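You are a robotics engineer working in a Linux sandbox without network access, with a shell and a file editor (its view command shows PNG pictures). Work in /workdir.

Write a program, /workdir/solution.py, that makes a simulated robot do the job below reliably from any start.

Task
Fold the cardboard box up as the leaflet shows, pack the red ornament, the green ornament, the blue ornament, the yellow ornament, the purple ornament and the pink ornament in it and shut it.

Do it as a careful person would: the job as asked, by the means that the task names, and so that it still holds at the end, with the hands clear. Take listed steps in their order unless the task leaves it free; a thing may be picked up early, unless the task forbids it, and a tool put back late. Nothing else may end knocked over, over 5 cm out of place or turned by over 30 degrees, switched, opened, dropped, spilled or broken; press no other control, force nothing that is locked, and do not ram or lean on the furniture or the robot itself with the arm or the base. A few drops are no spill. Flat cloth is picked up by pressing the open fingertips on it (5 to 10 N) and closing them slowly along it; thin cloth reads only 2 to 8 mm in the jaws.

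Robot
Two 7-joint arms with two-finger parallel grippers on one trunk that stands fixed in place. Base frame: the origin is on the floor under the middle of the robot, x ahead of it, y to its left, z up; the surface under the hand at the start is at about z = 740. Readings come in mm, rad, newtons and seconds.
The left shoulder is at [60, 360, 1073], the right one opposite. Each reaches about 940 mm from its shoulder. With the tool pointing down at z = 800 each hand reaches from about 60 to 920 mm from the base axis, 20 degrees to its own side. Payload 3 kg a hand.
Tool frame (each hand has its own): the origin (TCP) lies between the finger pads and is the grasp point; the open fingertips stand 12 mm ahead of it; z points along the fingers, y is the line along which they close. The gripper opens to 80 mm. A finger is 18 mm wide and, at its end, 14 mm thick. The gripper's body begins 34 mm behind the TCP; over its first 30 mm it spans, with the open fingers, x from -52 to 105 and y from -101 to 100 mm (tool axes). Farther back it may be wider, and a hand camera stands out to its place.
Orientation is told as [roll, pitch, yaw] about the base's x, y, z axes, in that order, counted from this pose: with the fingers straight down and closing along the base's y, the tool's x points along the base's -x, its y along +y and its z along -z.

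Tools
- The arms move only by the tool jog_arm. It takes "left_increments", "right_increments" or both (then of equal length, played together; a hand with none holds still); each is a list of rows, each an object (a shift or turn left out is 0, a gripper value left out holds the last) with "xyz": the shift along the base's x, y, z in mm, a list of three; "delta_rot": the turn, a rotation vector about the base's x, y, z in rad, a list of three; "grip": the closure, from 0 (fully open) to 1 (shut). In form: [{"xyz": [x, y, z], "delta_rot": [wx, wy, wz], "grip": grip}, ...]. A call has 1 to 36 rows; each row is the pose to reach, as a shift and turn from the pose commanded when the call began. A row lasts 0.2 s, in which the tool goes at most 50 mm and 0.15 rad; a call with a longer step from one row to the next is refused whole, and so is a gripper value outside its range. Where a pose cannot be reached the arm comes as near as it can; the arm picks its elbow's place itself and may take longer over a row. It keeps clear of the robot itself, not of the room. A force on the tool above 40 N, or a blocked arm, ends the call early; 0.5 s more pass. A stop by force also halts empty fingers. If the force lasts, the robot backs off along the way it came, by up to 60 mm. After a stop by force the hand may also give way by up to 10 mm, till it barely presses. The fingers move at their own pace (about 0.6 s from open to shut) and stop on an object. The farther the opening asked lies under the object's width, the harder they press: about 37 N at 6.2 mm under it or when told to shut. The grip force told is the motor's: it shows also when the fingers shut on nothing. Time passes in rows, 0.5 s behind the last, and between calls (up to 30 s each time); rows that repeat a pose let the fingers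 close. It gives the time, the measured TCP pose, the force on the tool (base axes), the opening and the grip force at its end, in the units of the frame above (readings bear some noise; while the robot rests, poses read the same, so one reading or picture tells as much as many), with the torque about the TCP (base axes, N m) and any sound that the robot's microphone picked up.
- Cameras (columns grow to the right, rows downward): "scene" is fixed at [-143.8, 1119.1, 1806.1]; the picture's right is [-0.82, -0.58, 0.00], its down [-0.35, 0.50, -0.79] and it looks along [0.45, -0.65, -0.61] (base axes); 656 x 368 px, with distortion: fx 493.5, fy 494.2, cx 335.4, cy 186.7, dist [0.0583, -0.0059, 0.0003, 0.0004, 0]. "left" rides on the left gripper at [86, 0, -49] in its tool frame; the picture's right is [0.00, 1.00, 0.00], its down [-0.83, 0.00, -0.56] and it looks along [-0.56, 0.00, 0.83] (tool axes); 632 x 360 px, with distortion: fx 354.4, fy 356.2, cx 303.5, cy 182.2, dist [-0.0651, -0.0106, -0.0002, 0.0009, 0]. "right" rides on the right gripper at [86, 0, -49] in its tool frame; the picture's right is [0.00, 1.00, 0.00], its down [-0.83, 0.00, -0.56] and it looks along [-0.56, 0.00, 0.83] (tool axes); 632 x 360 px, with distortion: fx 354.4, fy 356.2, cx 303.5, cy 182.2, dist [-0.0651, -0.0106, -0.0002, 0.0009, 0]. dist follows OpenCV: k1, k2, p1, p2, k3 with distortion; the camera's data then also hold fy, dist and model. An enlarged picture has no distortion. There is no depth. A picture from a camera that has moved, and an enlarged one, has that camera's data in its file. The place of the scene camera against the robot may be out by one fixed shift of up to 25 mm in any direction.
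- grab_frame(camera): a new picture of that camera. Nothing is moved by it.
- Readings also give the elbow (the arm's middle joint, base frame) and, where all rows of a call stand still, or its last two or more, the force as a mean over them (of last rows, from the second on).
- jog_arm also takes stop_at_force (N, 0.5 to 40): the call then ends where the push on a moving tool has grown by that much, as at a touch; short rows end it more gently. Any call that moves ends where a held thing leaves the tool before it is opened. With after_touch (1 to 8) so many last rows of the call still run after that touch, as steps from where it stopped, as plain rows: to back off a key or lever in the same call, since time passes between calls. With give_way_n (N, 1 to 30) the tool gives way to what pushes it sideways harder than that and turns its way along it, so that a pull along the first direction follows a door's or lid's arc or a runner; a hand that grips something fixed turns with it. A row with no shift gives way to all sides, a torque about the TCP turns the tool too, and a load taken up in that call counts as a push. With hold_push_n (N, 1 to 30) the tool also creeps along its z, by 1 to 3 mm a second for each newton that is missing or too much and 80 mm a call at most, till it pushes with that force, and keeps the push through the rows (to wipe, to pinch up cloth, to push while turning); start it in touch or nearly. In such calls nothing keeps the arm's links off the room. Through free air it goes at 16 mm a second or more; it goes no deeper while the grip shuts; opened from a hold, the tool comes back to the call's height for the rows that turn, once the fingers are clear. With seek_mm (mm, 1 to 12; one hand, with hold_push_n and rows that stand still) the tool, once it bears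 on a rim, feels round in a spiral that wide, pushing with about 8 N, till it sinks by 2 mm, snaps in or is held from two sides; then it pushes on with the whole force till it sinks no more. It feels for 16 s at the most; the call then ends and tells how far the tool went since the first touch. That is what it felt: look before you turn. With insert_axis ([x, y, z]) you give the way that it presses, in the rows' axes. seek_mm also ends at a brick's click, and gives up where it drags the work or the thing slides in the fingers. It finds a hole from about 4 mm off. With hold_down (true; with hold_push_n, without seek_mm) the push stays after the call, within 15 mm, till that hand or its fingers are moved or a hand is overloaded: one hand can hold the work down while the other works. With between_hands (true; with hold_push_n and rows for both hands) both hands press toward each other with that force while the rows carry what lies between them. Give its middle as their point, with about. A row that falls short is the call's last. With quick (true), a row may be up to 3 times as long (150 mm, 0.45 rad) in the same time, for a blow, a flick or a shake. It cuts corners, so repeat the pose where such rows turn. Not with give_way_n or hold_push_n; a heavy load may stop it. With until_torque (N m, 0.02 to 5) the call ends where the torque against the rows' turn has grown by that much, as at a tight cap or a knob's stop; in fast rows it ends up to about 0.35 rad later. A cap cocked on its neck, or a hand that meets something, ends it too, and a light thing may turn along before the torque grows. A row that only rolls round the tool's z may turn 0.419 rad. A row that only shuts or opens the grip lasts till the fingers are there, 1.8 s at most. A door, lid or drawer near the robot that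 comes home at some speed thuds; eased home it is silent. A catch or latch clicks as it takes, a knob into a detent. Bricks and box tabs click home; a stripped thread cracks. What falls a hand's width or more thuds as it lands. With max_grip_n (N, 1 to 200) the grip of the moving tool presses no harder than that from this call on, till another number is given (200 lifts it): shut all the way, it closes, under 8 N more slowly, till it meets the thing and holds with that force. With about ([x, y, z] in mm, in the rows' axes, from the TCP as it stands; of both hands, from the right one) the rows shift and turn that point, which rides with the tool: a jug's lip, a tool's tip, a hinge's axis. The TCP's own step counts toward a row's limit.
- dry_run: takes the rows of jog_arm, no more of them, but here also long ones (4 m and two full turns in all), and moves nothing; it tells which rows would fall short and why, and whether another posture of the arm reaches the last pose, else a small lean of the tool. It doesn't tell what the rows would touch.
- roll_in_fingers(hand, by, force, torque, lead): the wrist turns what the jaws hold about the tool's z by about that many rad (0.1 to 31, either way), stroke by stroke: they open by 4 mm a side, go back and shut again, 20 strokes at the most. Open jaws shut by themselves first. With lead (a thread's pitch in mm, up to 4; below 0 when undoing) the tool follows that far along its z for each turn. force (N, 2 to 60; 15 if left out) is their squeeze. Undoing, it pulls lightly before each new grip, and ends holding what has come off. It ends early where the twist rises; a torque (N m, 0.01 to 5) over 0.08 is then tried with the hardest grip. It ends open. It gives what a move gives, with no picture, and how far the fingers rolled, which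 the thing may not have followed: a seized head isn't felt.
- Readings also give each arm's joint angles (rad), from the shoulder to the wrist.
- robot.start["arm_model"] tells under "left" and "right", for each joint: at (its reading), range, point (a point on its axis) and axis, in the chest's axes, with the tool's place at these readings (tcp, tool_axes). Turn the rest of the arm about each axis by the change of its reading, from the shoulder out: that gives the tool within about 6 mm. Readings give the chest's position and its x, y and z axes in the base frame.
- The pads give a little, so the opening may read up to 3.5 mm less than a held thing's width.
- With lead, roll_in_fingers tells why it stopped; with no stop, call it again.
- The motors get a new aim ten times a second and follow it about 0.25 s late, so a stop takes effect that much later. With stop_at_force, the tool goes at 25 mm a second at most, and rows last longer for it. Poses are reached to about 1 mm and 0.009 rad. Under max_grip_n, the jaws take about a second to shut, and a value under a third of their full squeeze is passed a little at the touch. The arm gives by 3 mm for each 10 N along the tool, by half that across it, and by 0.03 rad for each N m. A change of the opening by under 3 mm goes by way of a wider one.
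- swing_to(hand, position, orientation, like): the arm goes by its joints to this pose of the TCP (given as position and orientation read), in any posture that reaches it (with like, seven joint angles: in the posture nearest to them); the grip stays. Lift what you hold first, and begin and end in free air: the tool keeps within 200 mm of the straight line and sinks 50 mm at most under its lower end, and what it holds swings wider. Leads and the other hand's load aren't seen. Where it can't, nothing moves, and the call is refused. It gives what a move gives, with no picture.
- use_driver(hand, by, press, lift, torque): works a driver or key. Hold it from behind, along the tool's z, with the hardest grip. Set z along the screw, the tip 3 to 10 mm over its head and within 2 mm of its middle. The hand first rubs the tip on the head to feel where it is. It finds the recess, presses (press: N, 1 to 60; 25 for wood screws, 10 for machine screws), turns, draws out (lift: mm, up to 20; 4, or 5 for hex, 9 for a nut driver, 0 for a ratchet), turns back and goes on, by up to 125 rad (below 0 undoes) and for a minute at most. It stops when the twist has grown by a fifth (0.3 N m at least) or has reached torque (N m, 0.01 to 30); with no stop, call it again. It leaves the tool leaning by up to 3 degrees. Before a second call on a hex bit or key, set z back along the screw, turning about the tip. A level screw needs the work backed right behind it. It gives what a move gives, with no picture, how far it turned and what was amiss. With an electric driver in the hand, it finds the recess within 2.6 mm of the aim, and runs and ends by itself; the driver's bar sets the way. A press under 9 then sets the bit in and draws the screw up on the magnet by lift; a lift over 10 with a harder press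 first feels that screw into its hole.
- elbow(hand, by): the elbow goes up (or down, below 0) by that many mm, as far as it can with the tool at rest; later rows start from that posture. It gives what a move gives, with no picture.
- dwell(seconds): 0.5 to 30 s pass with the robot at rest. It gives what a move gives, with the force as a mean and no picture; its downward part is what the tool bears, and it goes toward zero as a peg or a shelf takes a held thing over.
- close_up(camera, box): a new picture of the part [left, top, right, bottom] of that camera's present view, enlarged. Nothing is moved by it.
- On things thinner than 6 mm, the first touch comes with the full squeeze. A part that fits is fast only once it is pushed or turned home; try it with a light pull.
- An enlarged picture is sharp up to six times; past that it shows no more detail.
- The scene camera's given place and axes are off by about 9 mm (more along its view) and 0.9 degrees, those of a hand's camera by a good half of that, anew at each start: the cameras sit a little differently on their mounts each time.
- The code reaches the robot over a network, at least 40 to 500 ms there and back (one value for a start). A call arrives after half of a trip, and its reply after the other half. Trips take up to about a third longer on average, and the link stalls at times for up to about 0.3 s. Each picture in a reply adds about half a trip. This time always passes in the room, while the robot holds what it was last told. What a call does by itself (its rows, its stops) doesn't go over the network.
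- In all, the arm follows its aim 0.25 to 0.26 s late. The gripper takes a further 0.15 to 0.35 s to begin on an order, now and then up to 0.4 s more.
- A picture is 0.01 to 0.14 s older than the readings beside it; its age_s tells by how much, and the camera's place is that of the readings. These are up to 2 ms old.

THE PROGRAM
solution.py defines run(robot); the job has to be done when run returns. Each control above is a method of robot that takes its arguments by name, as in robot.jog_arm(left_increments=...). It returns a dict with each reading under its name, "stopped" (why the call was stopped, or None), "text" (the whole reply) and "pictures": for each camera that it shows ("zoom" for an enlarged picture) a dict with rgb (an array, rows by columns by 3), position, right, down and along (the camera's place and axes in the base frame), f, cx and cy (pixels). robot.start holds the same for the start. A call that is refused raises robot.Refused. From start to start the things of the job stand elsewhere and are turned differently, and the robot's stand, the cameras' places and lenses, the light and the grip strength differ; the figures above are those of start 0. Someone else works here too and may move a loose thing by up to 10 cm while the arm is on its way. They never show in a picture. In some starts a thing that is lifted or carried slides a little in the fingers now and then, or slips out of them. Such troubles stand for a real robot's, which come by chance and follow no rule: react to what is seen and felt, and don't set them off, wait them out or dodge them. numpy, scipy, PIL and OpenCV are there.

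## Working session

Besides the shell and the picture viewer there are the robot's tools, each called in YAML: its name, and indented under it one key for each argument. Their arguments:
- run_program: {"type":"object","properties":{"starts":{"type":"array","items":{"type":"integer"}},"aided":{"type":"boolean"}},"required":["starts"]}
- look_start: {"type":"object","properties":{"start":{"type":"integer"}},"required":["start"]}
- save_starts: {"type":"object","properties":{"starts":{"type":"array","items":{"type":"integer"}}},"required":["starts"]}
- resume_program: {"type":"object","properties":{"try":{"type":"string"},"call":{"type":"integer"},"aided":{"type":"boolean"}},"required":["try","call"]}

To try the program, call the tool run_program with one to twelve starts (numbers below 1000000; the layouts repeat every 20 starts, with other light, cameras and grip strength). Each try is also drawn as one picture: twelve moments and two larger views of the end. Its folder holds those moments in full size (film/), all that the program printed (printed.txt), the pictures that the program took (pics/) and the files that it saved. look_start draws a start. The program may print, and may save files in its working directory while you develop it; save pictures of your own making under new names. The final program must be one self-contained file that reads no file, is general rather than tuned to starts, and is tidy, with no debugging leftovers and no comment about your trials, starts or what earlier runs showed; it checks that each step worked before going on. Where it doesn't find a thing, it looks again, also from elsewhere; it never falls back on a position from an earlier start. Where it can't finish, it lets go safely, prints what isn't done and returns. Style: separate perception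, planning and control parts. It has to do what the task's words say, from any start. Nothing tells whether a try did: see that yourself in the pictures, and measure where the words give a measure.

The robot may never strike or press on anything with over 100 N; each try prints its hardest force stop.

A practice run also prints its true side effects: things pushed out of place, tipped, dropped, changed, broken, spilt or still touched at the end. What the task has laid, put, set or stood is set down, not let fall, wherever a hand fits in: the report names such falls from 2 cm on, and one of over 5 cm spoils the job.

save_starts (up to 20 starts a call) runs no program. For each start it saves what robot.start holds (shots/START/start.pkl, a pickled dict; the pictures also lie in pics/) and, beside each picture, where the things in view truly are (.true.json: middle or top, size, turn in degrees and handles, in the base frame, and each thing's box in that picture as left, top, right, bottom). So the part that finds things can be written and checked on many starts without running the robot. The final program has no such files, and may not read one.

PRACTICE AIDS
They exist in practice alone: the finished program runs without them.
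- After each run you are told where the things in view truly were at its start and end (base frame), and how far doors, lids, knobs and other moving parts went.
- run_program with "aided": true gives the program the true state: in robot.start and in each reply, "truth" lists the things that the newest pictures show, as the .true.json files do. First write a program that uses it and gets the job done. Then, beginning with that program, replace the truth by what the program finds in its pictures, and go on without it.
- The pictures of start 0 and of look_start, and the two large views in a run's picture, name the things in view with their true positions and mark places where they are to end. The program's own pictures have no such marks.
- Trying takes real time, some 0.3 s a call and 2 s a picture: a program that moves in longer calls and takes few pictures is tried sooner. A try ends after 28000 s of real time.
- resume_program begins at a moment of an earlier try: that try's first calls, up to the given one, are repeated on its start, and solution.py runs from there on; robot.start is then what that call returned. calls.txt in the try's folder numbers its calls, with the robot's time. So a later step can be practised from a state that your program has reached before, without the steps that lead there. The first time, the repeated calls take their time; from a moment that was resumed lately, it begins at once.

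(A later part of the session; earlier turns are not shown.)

```bash
cd /workdir && cat src/40_arms.py src/50_bench.py src/60_job.py
```

```text
# ======================================================================================
# Control: the arms
# ======================================================================================

ROW_LENGTH, ROW_TURN, ROWS_A_CALL = 45.0, 0.14, 36


def rotation_between(start, end):
    return Rotation.from_matrix(end.axes @ start.axes.T).as_rotvec()


def blend(start, end, share):
    axes = Rotation.from_rotvec(share * rotation_between(start, end)).as_matrix() @ start.axes
    return Pose(start.position + share * (end.position - start.position), axes, end.opening)


class Arms:
    """Plays paths of hand poses, given in the base frame, and keeps the latest readings."""

    def __init__(self, robot):
        self.robot, self.reading = robot, robot.start
        self.aim = {hand: self.pose(hand) for hand in HANDS}
        self.heard, self.lost = '', False

    def pose(self, hand):
        axes = Rotation.from_euler('xyz', self.reading[hand + '_orientation']).as_matrix() @ TOOL_DOWN
        return Pose(vec(*self.reading[hand + '_position']), axes, self.reading[hand + '_opening'])

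    def force(self, hand):
        return vec(*self.reading[hand + '_wrist_force'])

    def picture(self, camera):
        return self.robot.grab_frame(camera=camera)['pictures'][camera]

    def move(self, paths, step=ROW_LENGTH, rest=0, **options):
        """Moves the hands together through equally long paths.  True if a touch ended the move."""
        rows = self._rows(paths, step)
        rows += rows[-1:] * rest
        while rows:
            call = rows[:ROWS_A_CALL]
            increments = {hand + '_increments': [self._increment(hand, row[hand]) for row in call] for hand in paths}
            self._note(self.robot.jog_arm(**increments, **options))
            stopped, text = self.reading['stopped'], self.reading['text']
            if not stopped and 'out of reach' not in text:
                self.aim.update(call[-1])
                rows = rows[len(call):]
                continue
            if 'as much as was asked' in text:
                for hand in paths:
                    self._stopped_on_way(hand, call[-1][hand])
                return True
            for hand in paths:
                self.aim[hand] = self.pose(hand)._replace(opening=call[0][hand].opening)
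            if 'held thing' not in text:
                raise Mishap('the arm was stopped: %s' % (stopped or 'a place is out of reach'))
            self.lost = True
            rows = self._rows({hand: [row[hand] for row in rows[self._last_row() - 1:]] for hand in paths}, step)
        return False

    def swing(self, hand, pose, posture):
        """Goes to the pose by the joints, into the posture nearest to the given one."""
        orientation = Rotation.from_matrix(pose.axes @ TOOL_DOWN.T).as_euler('xyz')
        self._note(self.robot.swing_to(hand=hand, position=pose.position.tolist(),
                                       orientation=orientation.tolist(), like=list(posture)))
        if self.reading['stopped']:
            self.aim[hand] = self.pose(hand)
            raise Mishap('the arm was stopped: %s' % self.reading['stopped'])
        self.aim[hand] = pose._replace(opening=self.aim[hand].opening)

    def _rows(self, paths, step):
        rows, last = [], {hand: self.aim[hand] for hand in paths}
        for poses in zip(*paths.values()):
            goal = dict(zip(paths, poses))
            count = math.ceil(max(max(np.linalg.norm(goal[hand].position - last[hand].position) / step,
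                                      np.linalg.norm(rotation_between(last[hand], goal[hand])) / ROW_TURN, 1)
                                  for hand in paths))
            rows += [{hand: blend(last[hand], goal[hand], (k + 1) / count) for hand in paths} for k in range(count)]
            last = goal
        return rows

    def _increment(self, hand, pose):
        return {'xyz': (pose.position - self.aim[hand].position).tolist(),
                'delta_rot': rotation_between(self.aim[hand], pose).tolist(),
                'grip': float(np.clip(1 - pose.opening / OPEN, 0, 1))}

    def _stopped_on_way(self, hand, goal):
        aim = self.aim[hand]
        way = goal.position - aim.position
        self.aim[hand] = blend(aim, goal, (self.pose(hand).position - aim.position) @ way / max(way @ way, 1e-9))

    def _last_row(self):
        return int(self.reading['text'].split('stopped in row ')[1].split()[0])

    def _note(self, reading):
        self.reading = reading
        self.heard += ' '.join(line for line in reading['text'].split('\n') if line.startswith('heard'))


# ======================================================================================
# Control: hands and eyes at the box
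# ======================================================================================

POSTURE = {'left': (1.7, -1, -1.4, 2.5, -1, 1.3, -0.6), 'right': (0, 0, 0, 2.3, 0, 0.8, -1.5)}
CLEAR_HEIGHT = 100.0                            # above this the fingers pass over the box


class Bench:
    """Moves the hands along paths in the box frame, holds the box and keeps track of it by sight."""

    def __init__(self, robot):
        self.arms = Arms(robot)
        self.cameras = {hand: Camera() for hand in HANDS}
        self.box = Box(Frame(500, 140, 0))
        self.holder, self.pinching = None, False

    # ---- Moving

    def move(self, paths, rest=1, frame=None, **options):
        """Plays paths that are laid out for the left hand; a shorter one waits at its end."""
        count = max(len(path) for path in paths.values())
        frame = frame or self.box.frame
        return self.arms.move({hand: frame.path(mirrored(hand, path + path[-1:] * (count - len(path))))
                               for hand, path in paths.items()}, rest=rest, **options)

    def local(self, hand, pose):
        """A pose of the base frame as the paths tell it."""
        frame = self.box.frame
        return mirrored(hand, [Pose(frame.to_local(pose.position), frame.axes.T @ pose.axes, pose.opening)])[0]

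    def aim(self, hand):
        return self.local(hand, self.arms.aim[hand])

    def pose(self, hand):
        return self.local(hand, self.arms.pose(hand))

    def force(self, hand):
        return self.arms.force(hand) @ self.box.frame.axes * (1, SIDE[hand], 1)

    def stand_by(self, *hands, pose=None):
        """Lifts the hands clear and brings them, in their usual posture, to where they see the box."""
        pose = pose or watch_pose()
        rise = {hand: max(CLEAR_HEIGHT - self.aim(hand).position[2], 0) for hand in hands}
        self.move({hand: [shifted(self.aim(hand), w=rise[hand]), pose] for hand in hands}, rest=0)
        for hand in hands:
            self.arms.swing(hand, self.box.frame.path(mirrored(hand, [pose]))[0], POSTURE[hand])

    # ---- Looking

    def view(self, hand):
        solids = np.concatenate([hand_solids(self.arms.pose(other), other != hand) for other in HANDS])
        return View(self.arms.picture(hand), self.cameras[hand], solids)

    def look(self, hands, expected=None):
        """Finds the box anew, with the folds that are expected to have changed."""
        views = [self.view(hand) for hand in hands]
        self.box = self.box.folded(expected or {})
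        self.box, found = fit_box(views, self.box, tuple(expected or ()))
        return views

    def hover(self, paths):
        """Brings the hands over the box and makes sure that it is still there."""
        self.move(paths)
        for hand in paths:
            self.view(hand)

    # ---- Holding

    def press(self, hand):
        """Holds the blank down."""
        pose = press_pose()
        self.hover({hand: [shifted(pose, w=60)]})
        self.move({hand: [shifted(pose, w=w) for w in (35, 20, 10, 6)]}, rest=0)
        if not self.move({hand: [shifted(pose, w=-6)]}, step=3, rest=0, stop_at_force=4):
            raise Mishap('the holding hand did not meet the card')
        self.holder, self.pinching = hand, False
        self.move({hand: [self.aim(hand)]}, rest=4, hold_push_n=24, hold_down=True, insert_axis=[0, 0, -1])

    def pinch(self, hand):
        """Holds the box by its double front wall."""
        self.hover({hand: [pinch_pose(95, 40)]})
        self.move({hand: [pinch_pose(50, 40)]}, rest=0)
        self.move({hand: [pinch_pose(opening=40)]}, step=12)
        self.holder, self.pinching = hand, True
        self.move({hand: [pinch_pose()]})
        if not 4 < self.pose(hand).opening < 13:
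            raise Mishap('the fingers missed the front wall')

    def release(self):
        """The holding hand lets go and rises clear."""
        hand, self.holder = self.holder, None
        if hand:
            pose = self.aim(hand)
            if self.pinching:
                pose = pose._replace(opening=40)
                self.move({hand: [pose]})
            self.move({hand: [shifted(pose, w=75)]}, rest=0)

    def land(self, poses):
        """Sets fingertips on the table beside the card."""
        self.move({hand: [shifted(pose, w=w) for w in (30, 12, 8)] for hand, pose in poses.items()}, rest=0)
        self.move({hand: [shifted(pose, w=-1)] for hand, pose in poses.items()}, step=4)


# ======================================================================================
# Control: the job, step by step
# ======================================================================================

SIDES = tuple(hand + ' side' for hand in HANDS)


class Job(Bench):
    """The steps of the leaflet.  Each one checks its outcome and raises Mishap if it is to be tried again."""

    def need(self, fold, low, high=360):
        if not low <= self.box.folds[fold] <= high:
            raise Mishap('the %s stands at %.0f degrees' % (fold, self.box.folds[fold]))

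    def survey(self):
        """Finds the blank, learns how the cameras sit and measures the free room round the blank."""
        self.arms.move({'left': Frame(215, 140, 0).path([survey_pose((0, 0, 460), 310)])}, rest=1)
        views = [self.view('left')]
        box = search_box(views, Box(Frame(500, 140, 0)), 240, 44)
        box, found = fit_box(views, box, cameras=[self.cameras['left']], reaches=(14, 10, 7, 4))
        if found < 0.6:
            raise Mishap('the blank is not in sight')
        for pose in (survey_pose((-110, 165, 400), 50), watch_pose()):
            self.move({hand: [pose] for hand in HANDS}, frame=Frame(*box.frame.origin[:2], 0))
            views += [self.view(hand) for hand in HANDS]
        self.box, found = fit_box(views, box, cameras=list(self.cameras.values()))
        if found < 0.6:
            raise Mishap('the blank is not where it was')
        near, far = free_length(views, self.box)
        x = folding_place(near, far)
        y = lane_middle(self.box.frame.origin[1], *free_width(views[1:3], self.box, x))
        self.folding_frame, self.closing_frame = Frame(x, y, 0), Frame(closing_place(near, far), y, 0)

    def lies_at(self, goal):
        return np.linalg.norm(self.box.frame.origin - goal.origin) < 7 and abs(self.box.frame.angle - goal.angle) < 4

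    def square_up(self):
        """Slides the blank to where both hands have room round it."""
        if self.lies_at(self.folding_frame):
            return
        pose = drag_pose()
        self.hover({hand: [shifted(pose, w=90)] for hand in HANDS})
        self.move({hand: [shifted(pose, w=w) for w in (50, 20, 10)] for hand in HANDS}, rest=0)
        frames = [self.box.frame] * 4 + slide_frames(self.box.frame, self.folding_frame)
        self.arms.move({hand: [frame.path(mirrored(hand, [pose]))[0] for frame in frames] for hand in HANDS}, step=5, rest=1)
        self.box = self.box.placed(self.folding_frame)
        self.stand_by(*HANDS)
        self.look(HANDS)
        if not self.lies_at(self.folding_frame):
            raise Mishap('the blank did not come along')

    def lift_sides(self):
        self.hover({hand: [shifted(side_landing(), w=90)] for hand in HANDS})
        self.land({hand: side_landing() for hand in HANDS})
        self.move({hand: side_lift_path() for hand in HANDS})
        self.stand_by(*HANDS)
        self.look(HANDS, dict.fromkeys(SIDES, 35))
        for side in SIDES:
            self.need(side, 18)

    def crease_sides(self):
        over, back = side_crease_paths(min(self.box.folds[side] for side in SIDES))
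        self.hover({hand: [shifted(over[0], w=25)] for hand in HANDS})
        self.move({hand: over for hand in HANDS}, rest=18)
        self.move({hand: back for hand in HANDS}, rest=0)
        self.stand_by(*HANDS)
        self.look(HANDS, {**dict.fromkeys(SIDES, 89), **{hand + ' front ear': -20 for hand in HANDS},
                          **{hand + ' back ear': -20 for hand in HANDS}})
        for side in SIDES:
            self.need(side, 82)

    def hold(self, hand, pinching):
        """Makes this hand the holder, the other one standing by."""
        if self.holder != hand:
            if self.holder:
                self.release()
                self.stand_by(OTHER[hand])
                self.look(HANDS)
            self.pinch(hand) if pinching else self.press(hand)

    def fold_ear(self, hand, end):
        ear = '%s %s ear' % (hand, 'front' if end < 0 else 'back')
        self.hold(OTHER[hand], pinching=end > 0)
        over, back = ear_paths(end)
        self.move({hand: over}, rest=22)
        self.move({hand: back}, rest=0)
        if end < 0:
            push, leave = side_nudge_paths()
            self.move({hand: push}, rest=6)
            self.move({hand: leave}, rest=0)
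        self.stand_by(hand)
        self.look([hand], {ear: 92, hand + ' side': 89})
        self.need(ear, 80)

    def lift_front(self):
        hand = 'right'
        self.hold('left', pinching=False)
        start = strip_pose(-157, 0, -3, outside=True)
        self.move({hand: [shifted(start, w=130), shifted(start, w=70)]}, rest=0)
        self.land({hand: start})
        self.move({hand: [strip_pose(-147.5, -0.8, -3, outside=True)]}, step=3)
        radius = 78.5
        for low, high in ((0, 8), (8, 18), (18, 30), (30, 43), (43, 56)):
            self.move({hand: [strip_edge(a, radius) for a in np.linspace(low, high, 4)[1:]]}, rest=2)
            radius += np.clip((self.force(hand) @ heading(180 - high) - 4.8) * 0.45, -2, 2)
        self.move({hand: strip_leave_path()}, rest=0)
        self.stand_by(hand, pose=watch_pose(-70))
        self.look([hand], {'front wall': 25, 'wall top': 2})
        self.need('front wall', 14)

    def roll_front(self):
        hand = 'right'
        self.hold('left', pinching=False)
        raising, (bend, down) = wall_raise_path(), roll_paths()
        self.move({hand: [shifted(raising[0], w=60)] + raising})
        self.move({hand: bend})
        self.release()
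        self.move({'left': [watch_pose(60, 160, 150)]}, rest=0)
        self.view('left')
        self.arms.heard = ''
        self.move({hand: down}, rest=0)
        self.move({hand: [latch_pose(-50, 13, -8, 27)]}, step=4)
        self.move({hand: [latch_pose(-62, 12, -8)]}, step=4, rest=3)
        self.move({hand: [latch_pose(pitch=-3), latch_pose()]}, rest=2)
        self.move({hand: [latch_pose()]}, rest=3, max_grip_n=6)
        self.move({hand: [latch_pose(w=7)]}, step=2, rest=3)
        self.move({hand: [latch_pose(-46, 11, 0, 40)]}, max_grip_n=200)
        self.stand_by(*HANDS)
        self.box = self.box.folded({'front wall': 90, 'wall top': 90, 'inner wall': 90})
        self.look(HANDS, {'inner wall': 90})
        if self.arms.heard.count('click') < 2:
            raise Mishap('the tabs did not click home')

    def draw_near(self):
        """Slides the box to where the hands reach all round it."""
        self.hold('left', pinching=True)
        if not self.lies_at(self.closing_frame):
            frames = slide_frames(self.box.frame, self.closing_frame)
            self.arms.move({'left': [frame.path([pinch_pose()])[0] for frame in frames]}, rest=1)
            self.box = self.box.placed(self.closing_frame)
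            self.stand_by('right')
        self.look(['right'])

    def raise_back(self):
        self.hold('right', pinching=True)
        tipping, lowering, up, down = back_wall_paths()
        self.move(dict(zip(('right', 'left'), tipping)))
        self.move(dict(zip(('right', 'left'), lowering)))
        self.move({'left': up}, rest=20)
        self.move({'left': down}, rest=0)
        self.stand_by('left')
        self.look(['left'], {'back wall': 44, 'lid': 3})
        self.need('back wall', 33)

    def bend_by_grip(self, hand, fold, paths):
        self.hold(OTHER[hand], pinching=True)
        grip, bend, leave = paths
        self.move({hand: grip}, rest=3)
        if not 0.8 < self.pose(hand).opening < 6:
            print('opening', self.pose(hand).opening)
        self.move({hand: bend}, rest=3)
        self.move({hand: leave}, rest=0)
        self.stand_by(hand)
        self.look([hand], {fold: 52, 'back wall': 44})
        self.need(fold, 38)
```

```bash
cd /workdir && for f in h t d3 off chk fake geo kin s2; do echo "#### $f"; cat dev/$f.py; done
```

```text
#### h


# ---------------- dev harness ----------------
import pickle, time
np.set_printoptions(precision=1, suppress=True, linewidth=200)
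class Spy:
    """wraps the robot, logs every call"""
    def __init__(s, robot):
        s.r = robot; s.Refused = robot.Refused; s.start = robot.start; s.log = []; s.truth = {}; s.n = 0; s.tag = ''
        s.keep('start', {}, robot.start)
    def keep(s, name, kw, r):
        for t in r.get('truth') or []: s.truth[t['name']] = dict(t, n=s.n)
        d = {k: v for k, v in r.items() if k not in ('pictures', 'arm_model')}
        d['pictures'] = {c: dict(p, rgb=cv2.imencode('.png', p['rgb'])[1]) for c, p in (r.get('pictures') or {}).items()}
        s.log.append((s.n, s.tag, name, kw, d))
        if name != 'start':
            txt = [l for l in r['text'].split('\n') if l and not l.startswith(('left_', 'right_', 'chest', 'clock', 'left joints', 'right joints', 'stops so far'))]
            txt = ' | '.join(txt)
            if txt and name not in ('grab_frame', 'close_up') and 'as much as was asked' not in txt: print('  #', s.n, txt[:260])
    def __getattr__(s, name):
        def call(**kw):
            s.n += 1
            try: r = getattr(s.r, name)(**kw)
            except s.Refused as e:
                print('  # REFUSED', s.n, name, e); s.n -= 1; raise
            s.keep(name, kw, r); return r
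        return call
    def save(s): pickle.dump(s.log, open('log.pkl', 'wb'))
    def box(s):
        t = s.truth['cardboard box']; return Frame(t['centre'][0], t['centre'][1], t['yaw'] + 90)
    def angles(s):
        return ' '.join(''.join(w[0] for w in k.split()[2:]) + (':' if t['n'] >= s.n - 1 else '?') + '%.0f' % t['now'] for k, t in sorted(s.truth.items()) if 'now' in t and abs(t['now']) > 0.6)
def run(robot):
    spy = Spy(robot)
    try: main(spy)
    except Trouble as e: print('TROUBLE', e)
    finally: spy.save()
#### t


# ---- dev: folds from the truth, with the estimate printed beside it
def tname(n): return 'cardboard box ' + n.replace(' wing', ' lid wing').replace('flap', 'lid flap')
class DevJob(Job):
    def __init__(s, robot):
        super().__init__(robot); s.spy = robot
    def look(s, hands, expected=None):
        views = [s.view(h) for h in hands]
        s.spy.r.grab_frame  # no extra call
        T = s.spy.truth; folds = dict(expected or {})
        for n in NAMES:
            t = T.get(tname(n))
            if t and t['n'] > s.spy.n - len(hands): folds[n] = t['now']
        s.box = s.box.folded(folds)
        s.box, found = fit_box(views, s.box)
        B = s.spy.box(); print('%5.0f %s look %s found %.2f err %s %.1f | %s' % (s.arms.reading['clock'], s.spy.tag, ''.join(h[0] for h in hands), found, B.to_local(s.box.frame.origin)[:2], s.box.frame.angle - B.angle, s.spy.angles()))
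        return views
    def do(s, name, *a):
        s.spy.tag = ' '.join([name] + [str(x) for x in a if isinstance(x, (str, int))])
        for k in range(3):
            try: return getattr(s, name)(*a)
            except Mishap as e:
                print('MISHAP', s.spy.tag, e)
                if name != 'square_up' or k == 2: raise
#### d3
def main(robot):
    J = DevJob(robot)
    for st in (('survey',), ('square_up',), ('lift_sides',), ('crease_sides',), ('fold_ear', 'left', -1), ('fold_ear', 'right', -1), ('lift_front',), ('roll_front',), ('draw_near',),
               ('fold_ear', 'right', 1), ('fold_ear', 'left', 1), ('raise_back',), ('bend_by_grip', 'left', 'left wing', wing_paths()), ('bend_by_grip', 'left', 'flap', flap_paths()), ('bend_by_grip', 'right', 'right wing', wing_paths())):
        J.do(*st)
#### off
import glob, pickle, time, sys
for _f in sorted(glob.glob('/workdir/src/[0-9]*.py')): exec(compile(open(_f).read(),_f,'exec'))
from PIL import Image
np.set_printoptions(precision=2,suppress=True,linewidth=200)
def load(run):
    L=pickle.load(open(glob.glob(f'/workdir/runs/{run}*/log.pkl')[0],'rb'))
    for n,tag,name,kw,d in L:
        for p in d['pictures'].values(): p['rgb']=cv2.imdecode(p['rgb'],1)
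    return L
def pics(L): return [(n,tag,c,p,d) for n,tag,name,kw,d in L for c,p in d['pictures'].items()]
def sheet(ims,name='m.png',cols=3,scale=1):
    if scale!=1: ims=[cv2.resize(i,None,fx=scale,fy=scale,interpolation=cv2.INTER_AREA) for i in ims]
    ims=[np.dstack([i]*3) if i.ndim==2 else i for i in ims]
    h=max(i.shape[0] for i in ims); w=max(i.shape[1] for i in ims); n=-(-len(ims)//cols)
    o=np.zeros((h*n,w*min(cols,len(ims)),3),np.uint8)
    for k,i in enumerate(ims): o[k//cols*h:k//cols*h+i.shape[0],k%cols*w:k%cols*w+i.shape[1]]=i
    Image.fromarray(o).save('/workdir/'+name)

def rpose(d,h):
    return Pose(vec(*d[h+'_position']),Rotation.from_euler('xyz',d[h+'_orientation']).as_matrix()@TOOL_DOWN,d[h+'_opening'])
def views_of(L,cams):
    out=[]; last=L[0][4]
    for n,tag,name,kw,d in L:
        if 'left_position' in d: last=d
        for c,p in d['pictures'].items():
            if n and c in HANDS:
                v=View(p,cams[c],np.concatenate([hand_solids(rpose(last,h),h!=c) for h in HANDS])); v.n,v.tag,v.hand,v.truth,v.reading=n,tag,c,{t['name']:t for t in d.get('truth') or []},last; out.append(v)
    return out
def truth_box(L):
    t=[t for l in L for t in l[4].get('truth') or [] if t['name']=='cardboard box'][-1]; return Frame(*t['centre'][:2],t['yaw']+90)
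def overlay(v,box,z=2,reach=3):
    im=cv2.resize(np.clip(v.rgb*1.2,0,255).astype(np.uint8),None,fx=z,fy=z,interpolation=cv2.INTER_CUBIC); e=outer_edges(v,box); o=match_edges(v,e,reach)
    for p,k in zip(e.pixels,o):
        if v.contains(p): cv2.circle(im,tuple(((p+.5)*z*16-8).astype(int)),20,(0,255,0) if abs(k)<1.5 else (255,0,0),-1,cv2.LINE_AA,4)
    return im
#### chk
"""offline check of fold estimates against the truth"""
exec(open('/workdir/dev/off.py').read())
def tname(n): return 'cardboard box ' + n.replace(' wing', ' lid wing').replace('flap', 'lid flap')
def states(L):
    S={}; T={}
    for n,tag,name,kw,d in L:
        for t in d.get('truth') or []: T[t['name']]=t
        if 'cardboard box' in T:
            t=T['cardboard box']; S[n]=Box(Frame(*t['centre'][:2],t['yaw']+90),{k:T[tname(k)]['now'] for k in NAMES if tname(k) in T})
    return S
def prepare(run):
    L=load(run); cams={h:Camera() for h in HANDS}; Vs=views_of(L,cams); S=states(L)
    fit_box(Vs[:5],S[Vs[4].n],cameras=list(cams.values()))
    return L,{v.n:v for v in Vs},S
#### fake
"""offline kinematic stand-in (dev only)"""
exec(open('/workdir/dev/off.py').read()); exec(open('/workdir/dev/kin.py').read())
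ST=pickle.load(open('/workdir/shots/0/start.pkl','rb'))
class Fake:
    class Refused(Exception): pass
    def __init__(s):
        s.start=ST; s.q={h:np.array(ST[h+'_joint angles']) for h in HANDS}; s.cmd={h:rpose(ST,h) for h in HANDS}; s.t=0; s.tag=''; s.worst={}; s.trace=[]; s.calls=0
    def note(s,h,err):
        a=ARM[h]; m=np.minimum(s.q[h]-a.lo,a.hi-s.q[h]); k=m.argmin(); w=s.worst.setdefault((s.tag,h[0]),[9,0,0])
        if m[k]<w[0]: w[:2]=round(float(m[k]),2),int(k+1)
        w[2]=max(w[2],round(float(err)*1000,1))
    def reading(s,text='',stopped=None):
        r={'clock':s.t,'text':text+'\nheard: click, click','stopped':stopped}
        for h in HANDS:
            c=s.cmd[h]; r[h+'_position']=list(c.position); r[h+'_orientation']=list(Rotation.from_matrix(c.axes@TOOL_DOWN.T).as_euler('xyz')); r[h+'_opening']=max(c.opening,5); r[h+'_wrist_force']=[0,0,0]
        return r
    def jog_arm(s,left_increments=None,right_increments=None,**o):
        base=dict(s.cmd); R={'left':left_increments,'right':right_increments}; R={h:r for h,r in R.items() if r}; s.calls+=1
        for k in range(len(next(iter(R.values())))):
            for h,rows in R.items():
                r=rows[k]; p=Pose(base[h].position+r['xyz'],Rotation.from_rotvec(r['delta_rot']).as_matrix()@base[h].axes,80*(1-r['grip']))
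                assert np.linalg.norm(p.position-s.cmd[h].position)<=50 and np.linalg.norm(rotation_between(p,s.cmd[h]))<=.15
                s.cmd[h]=p; s.q[h],e=ARM[h].step(s.q[h],p.position,p.axes); s.note(h,e)
            s.t+=.2; s.trace.append((s.tag,dict(s.cmd),dict(s.q)))
        s.t+=.8
        return s.reading('as much as was asked','touch') if 'stop_at_force' in o else s.reading()
    def swing_to(s,hand,position,orientation,like):
        p=Pose(vec(*position),Rotation.from_euler('xyz',orientation).as_matrix()@TOOL_DOWN,s.cmd[hand].opening)
        s.q[hand],e=ARM[hand].step(np.array(like,float),p.position,p.axes,it=40); s.cmd[hand]=p; s.note(hand,e); s.t+=1.8; s.calls+=1
        return s.reading()
class FakeJob(Job):
    def view(s,hand): pass
    def look(s,hands,expected=None): s.box=s.box.folded(expected or {})
    def do(s,name,*a):
        s.arms.robot.tag=' '.join([name]+[str(x) for x in a if isinstance(x,(str,int))]); getattr(s,name)(*a)
STEPS=(('square_up',), ('lift_sides',), ('crease_sides',), ('fold_ear', 'left', -1), ('fold_ear', 'right', -1), ('lift_front',), ('roll_front',), ('draw_near',),
               ('fold_ear', 'right', 1), ('fold_ear', 'left', 1), ('raise_back',), ('bend_by_grip', 'left', 'left wing', wing_paths()), ('bend_by_grip', 'left', 'flap', flap_paths()), ('bend_by_grip', 'right', 'right wing', wing_paths()))
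def trial(x,y,xc,steps=STEPS):
    F=Fake(); J=FakeJob(F); J.box=Box(Frame(x+20,y,12)); J.folding_frame=Frame(x,y,0); J.closing_frame=Frame(xc,y,0)
    J.stand_by(*HANDS)
    for st in steps: J.do(*st)
    print(x,y,'t',round(F.t),'calls',F.calls,{k:v for k,v in F.worst.items() if v[0]<.15 or v[2]>.5})
    return F
#### geo
"""offline clearance checker (dev only)"""
import sys, os
exec(open('/workdir/dev/lib.py').read())
def hand_boxes(o):
    bx={}
    for n,s in (('f+',1),('f-',-1)):
        for k,(z0,z1,t) in enumerate(((-6,12,14),(-10,-6,16.5),(-14,-10,19),(-18,-14,21.3),(-22,-18,23.7),(-34,-22,26.5))):
            y=sorted((s*o/2,s*(o/2+t))); bx[n+str(k)]=((-9,y[0],z0),(9,y[1],z1))
    bx['body0']=((-20,-101,-45),(20,101,-34)); bx['body1']=((-31,-101,-110),(31,101,-45))
    bx['block']=((-52,-20,-88),(0,20,-45)); bx['cam']=((0,-25,-85),(105,25,-34)); bx['wrist']=((-50,-50,-260),(50,50,-110))
    return {k:(V(*a),V(*b)) for k,(a,b) in bx.items()}
def sdf(P,lo,hi):
    q=np.abs(P-(lo+hi)/2)-(hi-lo)/2
def surf(lo,hi,st=7):
    g=[np.linspace(a,b,max(2,int((b-a)/st)+2)) for a,b in zip(lo,hi)]
    P=np.stack(np.meshgrid(*g,indexing='ij'),-1).reshape(-1,3)
    return P[np.abs(sdf(P,lo,hi))<1e-6]
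def hand_pts(w):
    p,R,g=w; return {k:p+surf(*b)@R.T for k,b in hand_boxes(80*(1-g)).items()}
def clear(w,parts,skip=()):
    """min distance of hand pose w=(p,R,g) to dict of point sets -> sorted list"""
    p,R,g=w; out={}
    for n,P in parts.items():
        Q=(P-p)@R
        for k,b in hand_boxes(80*(1-g)).items():
            kk=k[:2] if k[0]=='f' else k.rstrip('01')
            if (kk,n) in skip: continue
            out[kk,n]=min(out.get((kk,n),1e9),sdf(Q,*b).min())
    return sorted((round(float(d),1),)+k for k,d in out.items())
def hh(w1,w2):
    c=clear(w1,hand_pts(w2)); return c[0]
def plate(o,a,b,la,lb,keep=None,st=2.):
    A,Bb=np.meshgrid(np.linspace(*la,int(abs(la[1]-la[0])/st)+2),np.linspace(*lb,int(abs(lb[1]-lb[0])/st)+2))
    A,Bb=A.ravel(),Bb.ravel()
    if keep is not None: m=keep(A,Bb); A,Bb=A[m],Bb[m]
    P=V(*o)+A[:,None]*a+Bb[:,None]*b; n=np.cross(a,b)*1.4
    return np.concatenate([P+n,P-n])
def box_parts(bw=90,l=0,wl=51,wr=51,f=54):
    U,Y,W=np.eye(3); d=lambda a:V(cos(a),0,sin(a)); a=bw+l; H=V(69,0,1.4)+39*d(bw); n=d(a+90)
    ps={'front':np.concatenate([plate((u,0,0),Y,W,(-87,87),(0,41.8)) for u in (-69,-63)]),
        'sideL':plate((0,86.5,0),U,W,(-66,66),(0,39.9)),'sideR':plate((0,-86.5,0),U,W,(-66,66),(0,39.9)),
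        'ears':np.concatenate([plate((66,s*86.5,0),-s*Y,W,(0,47),(4,37.9)) for s in (1,-1)]),
        'back':plate((69,0,1.4),d(bw),Y,(0,39),(-86.5,86.5)),'lid':plate(H,d(a),Y,(0,128),(-82,82)),
        'flap':plate(H+128*d(a),d(a+f),Y,(0,31),(-78,78))}
    for k,s,t in (('wingL',1,wl),('wingR',-1,wr)):
        ps[k]=plate(H+s*82*Y,d(a),s*Y*cos(t)+n*sin(t),(6,120),(0,31),lambda S,D:(D<np.interp(S,[6,9,16,26,39],[0,9,17,24,31.1]))&(S<120-D*.35))
    return ps
class B0:
    o=V(0,0,0); R=np.eye(3)
    def P(s,u,v,w): return V(u,v,w)
    def loc(s,p): return p
B=B0()
#### kin
"""offline arm kinematics (dev only)"""
import numpy as np, pickle, math
from scipy.spatial.transform import Rotation as Rot
AM=pickle.load(open('/workdir/shots/0/start.pkl','rb'))['arm_model']
def rodr(a,t):
    K=np.array([[0,-a[2],a[1]],[a[2],0,-a[0]],[-a[1],a[0],0]]); return np.eye(3)+math.sin(t)*K+(1-math.cos(t))*K@K
class Arm:
    def __init__(s,h):
        m=AM[h]; s.q0=np.array(m['at']); s.ax=[np.array(a)/np.linalg.norm(a) for a in m['axis']]; s.pt=np.array(m['point'])+[0,0,1073]
        s.tcp=np.array(m['tcp'])+[0,0,1073]; s.R=np.array(m['tool_axes']).T; s.lo,s.hi=np.array(m['range']).T
    def fk(s,q):
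        R=np.eye(3); t=np.zeros(3); A=[]; P=[]
        for a,p,d in zip(s.ax,s.pt,q-s.q0):
            A.append(R@a); P.append(R@p+t); Q=rodr(a,d); t=t+R@(p-Q@p); R=R@Q
        p=R@s.tcp+t; A=np.array(A); P=np.array(P)
        return p,R@s.R,np.vstack([np.cross(A,p-P).T/1000,A.T]),P
    def step(s,q,p,R,k=0.,qn=None,w=None,it=12):
        q=q.copy(); w=np.ones(7) if w is None else w
        for i in range(it):
            p1,R1,J,P=s.fk(q); e=np.r_[(p-p1)/1000,Rot.from_matrix(R@R1.T).as_rotvec()]
            if i and np.abs(e).max()<1e-4: break
            free=w.copy()
            for _ in range(3):
                Jw=J*free; Ji=Jw.T@np.linalg.inv(Jw@J.T+1e-5*np.eye(6)); dq=Ji@e
                if k and i==0: dq+=(np.eye(7)-Ji@J)@(k*(qn-q)*(free>0))
                bad=((q+dq<s.lo)|(q+dq>s.hi))&(free>0)
                if not bad.any(): break
                free[bad]=0
            q=np.clip(q+dq*min(1,.3/max(1e-9,np.abs(dq).max())),s.lo,s.hi)
        return q,np.abs(e).max()
ARM={h:Arm(h) for h in ('left','right')}
#### s2
def pinch_front(b,B,h,v=58):
    s=SG[h]; R=yawR(B,OUT[h])
    b.play({h:[(B.P(-66,s*v,110),R,.5),(B.P(-66,s*v,50),)]}); b.go(h,B.P(-66,s*v,27),step=12,hold=1); b.go(h,g=1,hold=1)
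def unpinch_front(b,B,h,v=58):
    s=SG[h]; b.go(h,g=.5,hold=1); b.go(h,B.P(-66,s*v,100))
def back_up(b,B):
    def Q(th): return rot('y',-th)
    def pt(th,p): return B.P(*(V(-70,0,0)+Q(th)@(V(*p)-V(-70,0,0))))
    def holder(th): return (pt(th,(-66,58,27)),B.R@Q(th)@rot('z',-90)@R0,1)
    def lifter(th,a,lid,t=25,dv=0,dw=0):
        p=V(69,1.4)+39*V(cos(a),sin(a))+90*V(cos(a+lid),sin(a+lid))+1.4*V(sin(a+lid),-cos(a+lid))
        R=B.R@rot('x',t)@rot('z',90)@R0
        return (pt(th,(p[0],-113+dv,p[1]))+V(0,0,dw)-R@V(-9,14,-12),R,1)
    b.play({'left':[holder(0),holder(16)],'right':[lifter(16,0,0,dv=-35,dw=30),lifter(16,0,0,dv=-35,dw=-14)]},hold=1); rep2(b,B,'tipped')
    b.play({'right':[lifter(16,0,0,dw=-14),lifter(16,0,0)]},step=12,hold=1); rep2(b,B,'under')
    b.play({'left':[holder(th) for th in np.linspace(14,0,6)],'right':[lifter(th,a,min(a*.6,9)) for th,a in zip(np.linspace(14,0,6),np.linspace(5,35,6))]},hold=1); rep2(b,B,'35')
    b.play({'right':[lifter(0,a,9,t=np.interp(a,[35,60],[25,35])) for a in np.linspace(42,70,5)]},hold=1); rep2(b,B,'70')
    b.play({'right':[lifter(0,a,9,t=35) for a in (77,84,90)]+[lifter(0,91,14,t=35)]},hold=20); rep2(b,B,'hold')
    b.play({'right':[lifter(0,a,l,t=35) for a,l in ((80,8),(70,5),(60,2),(50,0),(42,0))]+[lifter(0,42,0,t=25,dv=-40)]},hold=1); rep2(b,B,'rel')
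def lidpt(bw,l,s,n=0):
    a=bw+l; return V(69,1.4)+39*V(cos(bw),sin(bw))+s*V(cos(a),sin(a))+n*V(-sin(a),cos(a))
def wing(b,B,h,top=100,tau=35):
    sg=SG[h]
    def at(bw,l,th,g,r=22,n0=0,pitch=None):
        a=bw+l if pitch is None else pitch; d=V(cos(a),0,sin(a)); n=V(-sin(a),0,cos(a)); e=V(0,sg,0)*cos(th)+n*sin(th)
        p=lidpt(bw,l,98,n0); z=-d*cos(tau)-e*sin(tau); x=e*cos(tau)-d*sin(tau)
        return (B.P(*(V(p[0],sg*82,p[1])+r*e)),B.R@np.stack([x,np.cross(z,x),z],1),g)
    b.play({h:[at(45,4,0,0,75,15,65),at(45,4,0,0,22,15,65),at(65,5,0,0,22,30)]},hold=1); rep2(b,B,'astride')
    b.play({h:[at(65,5,0,.4,22,20),at(65,5,0,.75,22,6),at(65,5,0,1)]},hold=3); rep2(b,B,'grip'); print(b.last[h+'_opening'])
    b.play({h:[at(65,5,t,1) for t in np.linspace(7,top,14)]},hold=3); rep2(b,B,'top')
    b.play({h:[at(bw,5,t,1) for bw,t in zip(np.linspace(62,46,6),np.linspace(top-8,top*.52,6))]+[at(46,5,top*.52,.75)]*3+[at(46,5,top*.52,.75,70)]}); rep2(b,B,'free')
def flap(b,B,h,top=105,v=45):
    def at(bw,f,g,r=19,off=0,dv=0):
        a=bw+5; d=V(cos(a+f),sin(a+f)); p=lidpt(bw,5,128)+r*d+off*V(-d[1],d[0])
        return (B.P(p[0],SG[h]*(v+dv),p[1]),B.R@rot('y',90-a-f)@rot('z',OUT[h])@R0,g)
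    b.play({h:[at(45,15,0,75,15,30),at(45,15,0,19,15),at(55,7,0,19,25),at(62,0,0,19,30)]},hold=1); rep2(b,B,'astride')
    b.play({h:[at(62,0,.4,19,20),at(62,0,.75,19,6),at(62,0,1)]},hold=3); rep2(b,B,'grip'); print(b.last[h+'_opening'])
    b.play({h:[at(np.interp(f,[0,40,top],[62,60,40]),f,1) for f in np.linspace(7,top,15)]},hold=3); rep2(b,B,'top')
    b.play({h:[at(44,f,1) for f in np.linspace(top-8,top*.52,6)]+[at(44,top*.52,.75)]*3+[at(44,top*.52,.75,70)]}); rep2(b,B,'free')
SLOTS=[(26,0,0),(-25,0,0),(25,49,45),(25,-49,-45),(-25,49,45),(-25,-49,-45)]
def pack(b,B):
    orn=sorted([t for k,t in b.truth.items() if k.endswith('ornament')],key=lambda t:(-t['centre'][1],t['centre'][0]))
    h='right'
    for t,(u,v,yaw) in zip(orn,SLOTS):
        c=V(*t['centre']); R=rot('z',yaw)@R0; top=V(c[0],c[1],850); p=V(c[0],c[1],746+3+12)
        b.play({h:[(top,R,.25),(p+V(0,0,25),),(p+V(0,0,6),),(p,)]},hold=1); b.go(h,g=1,hold=1,max_grip_n=15); o=b.last['right_opening']
        Rb=B.R@R; b.play({h:[(top,),(B.P(u,v,95),Rb),(B.P(u,v,50),),(B.P(u,v,38),)]},hold=3); F0=b.force(h)
        r=b.go(h,B.P(u,v,15),step=5,stop_at_force=3); z=B.loc(b.pose(h)[0])[2]
        b.go(h,b.cmd[h][0],g=1-47/80,hold=1); b.play({h:[(B.P(u,v,45),),(B.P(u,v,100),)]})
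        print(t['name'],o,F0,z)
def Apose(B,bw,l,phi,lean,vi=35,back=0,up=0,f=60,r=9):
    a=bw+l; R=B.R@rot('y',-phi)@rot('x',-lean)@rot('z',-180)@R0; C=lidpt(bw,l,128)
    d=min(a+f,180+phi); p=C+r*V(cos(d),sin(d))+1.4*V(sin(d),-cos(d))
    return tp(B,R,(-9,40,12),p[0]+back,vi,p[1]+up,0)
def Bpose(B,bw,l,phi,v,s=97,n=19,lean=20):
    p=lidpt(bw,l,s,n); R=B.R@rot('y',-phi)@rot('x',lean)@rot('z',90)@R0
    return tp(B,R,(-9,0,12),p[0],-v,p[1],1)
def stop_front(B,du=0,w=25): return tp(B,B.R@rot('y',-20)@R0,(-9,0,12),-70.4-du,0,w,0)
PUSH=((19,0,5),(24,0,11),(29,0,17),(34,0,22),(38,0,25))
def Ac(B,l,vo,up=0):
    lean=np.interp(l,[38,74],[25,21]); return Apose(B,90,l,np.interp(l,[38,74],[0,12]),lean,vo-80*cos(lean),up=up,r=np.interp(l,[38,74],[9,2]))
def Bc(B,l,v): return Bpose(B,90,l,np.interp(l,[38,74],[-20,12]),v)
def carry(b,B,bw0=41):
    b.play({'right':[stop_front(B,15,w) for w in (110,55,30)]+[stop_front(B,1)],'left':[Apose(B,bw0,0,0,0,back=15,up=u) for u in (70,30,10,0)]},hold=1)
    b.play({'left':[Apose(B,bw,l,0,0) for bw,l in zip(np.linspace(bw0,82,7),np.linspace(0,6,7))]+[Apose(B,88,8,0,0),Apose(B,90,13,0,0)]},hold=1); rep2(b,B,'103')
    b.play({'left':[Apose(B,90,*k) for k in PUSH]},hold=1); rep2(b,B,'128')
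    b.play({'right':[stop_front(B,15),stop_front(B,40,60),(B.P(-110,-110,110),yawR(B,45),1),(B.P(-50,-150,120),yawR(B,90),1),Bc(B,38,112)]},hold=1); rep2(b,B,'beside')
    b.play({'left':[Ac(B,38,v) for v in (104,98,92,87,83,80)],'right':[Bc(B,38,v) for v in (104,98,92,87,83,80)]},hold=2); rep2(b,B,'squeeze'); need(A(b,'left lid wing')>80,'lw')
    for L in ((42,46,50),(55,60),(65,70,74)):
        b.play({'left':[Ac(B,l,80) for l in L],'right':[Bc(B,l,80) for l in L]},hold=1); rep2(b,B,90+L[-1])
    b.play({'left':[Ac(B,74,v) for v in (84,90)],'right':[Bc(B,74,v) for v in (84,90)]},hold=1); rep2(b,B,'open')
    b.play({'left':[Ac(B,74,90,u) for u in (5,10,20,50)],'right':[Bc(B,74,v) for v in (95,100,110,120)]},step=10,hold=1); rep2(b,B,'free')
def stop_back(B,du=0,w=35): return tp(B,B.R@rot('y',12)@rot('z',-180)@R0,(-9,0,12),70.4+du,0,w,0)
def pusher(B,l,f,r=16,du=0,up=0):
    d=90+l+f; p=lidpt(90,l,128)+r*V(cos(d),sin(d))+1.4*V(sin(d),-cos(d))
    return tp(B,B.R@rot('y',-12)@R0,(-9,0,12),p[0]+du,0,p[1]+up,0)
def presser(B,l,up=0):
    p=lidpt(90,l,116,-1.4); return tp(B,B.R@rot('y',-12)@R0,(9,0,12),p[0],0,p[1]+up,0)
def tuck(b,B,l0=73):
    b.play({'left':[(B.P(100,60,150),stop_back(B)[1],0),stop_back(B,6,90),stop_back(B,6),stop_back(B)],'right':[(B.P(-120,-60,150),pusher(B,l0,54)[1],0),pusher(B,l0,54,du=-30,up=40),pusher(B,l0,54,du=-30),pusher(B,l0,54,du=-20)]},hold=1)
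    b.play({'right':[pusher(B,l0,54,du=d) for d in (-15,-10,-5,0)]+[pusher(B,l0,f) for f in (65,75,85)]},hold=1); rep2(b,B,'85')
    b.play({'right':[pusher(B,l0,95,du=4),pusher(B,l0,105,du=6.5)]},hold=2); rep2(b,B,'105')
    b.play({'right':[pusher(B,l,103,du=6.5) for l in (75,77,79.5)]},hold=1); rep2(b,B,'down')
    b.play({'right':[pusher(B,79.5,103,du=-2),pusher(B,79.5,103,du=-12),pusher(B,79.5,103,du=-14,up=30)]},hold=1); rep2(b,B,'off')
    b.play({'left':[stop_back(B,10),stop_back(B,15,90),(B.P(100,200,180),yawR(B,-120),0)]})
    b.play({'right':[presser(B,79,15)]+[presser(B,l) for l in (79,82,85,88,90,91)]},hold=10); rep2(b,B,'shut')
    b.play({'right':[presser(B,90,10),presser(B,90,60)]},hold=1); rep2(b,B,'clear')
```

View /workdir/start0/pics/000_scene.png

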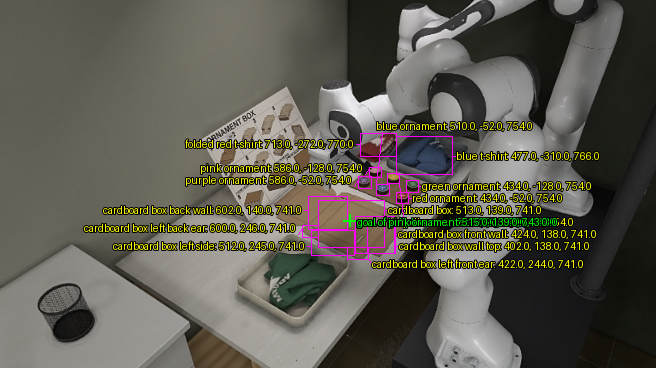

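```bash
cd /workdir && ls runs | tail -15; ls runs/065_start5 runs/065_start5/film; nproc; free -g
```

```text
061_start3
061_start4
061_start5
061_start6
061_start7
061_start8
061_start9
062_start9
063_start1
063_start2
063_start5
064_start2
064_start5
065_start2
065_start5
runs/065_start5:
calls.txt
film
film.png
log.pkl
pics
printed.txt
solution.py

runs/065_start5/film:
00_0s.png
01_19s.png
02_35s.png
03_54s.png
04_75s.png
05_100s.png
06_135s.png
07_160s.png
08_190s.png
09_228s.png
10_274s.png
11_313s.png
2
               total        used        free      shared  buff/cache   available
Mem:               3           0           3           0           0           3
Swap:              0           0           0
```

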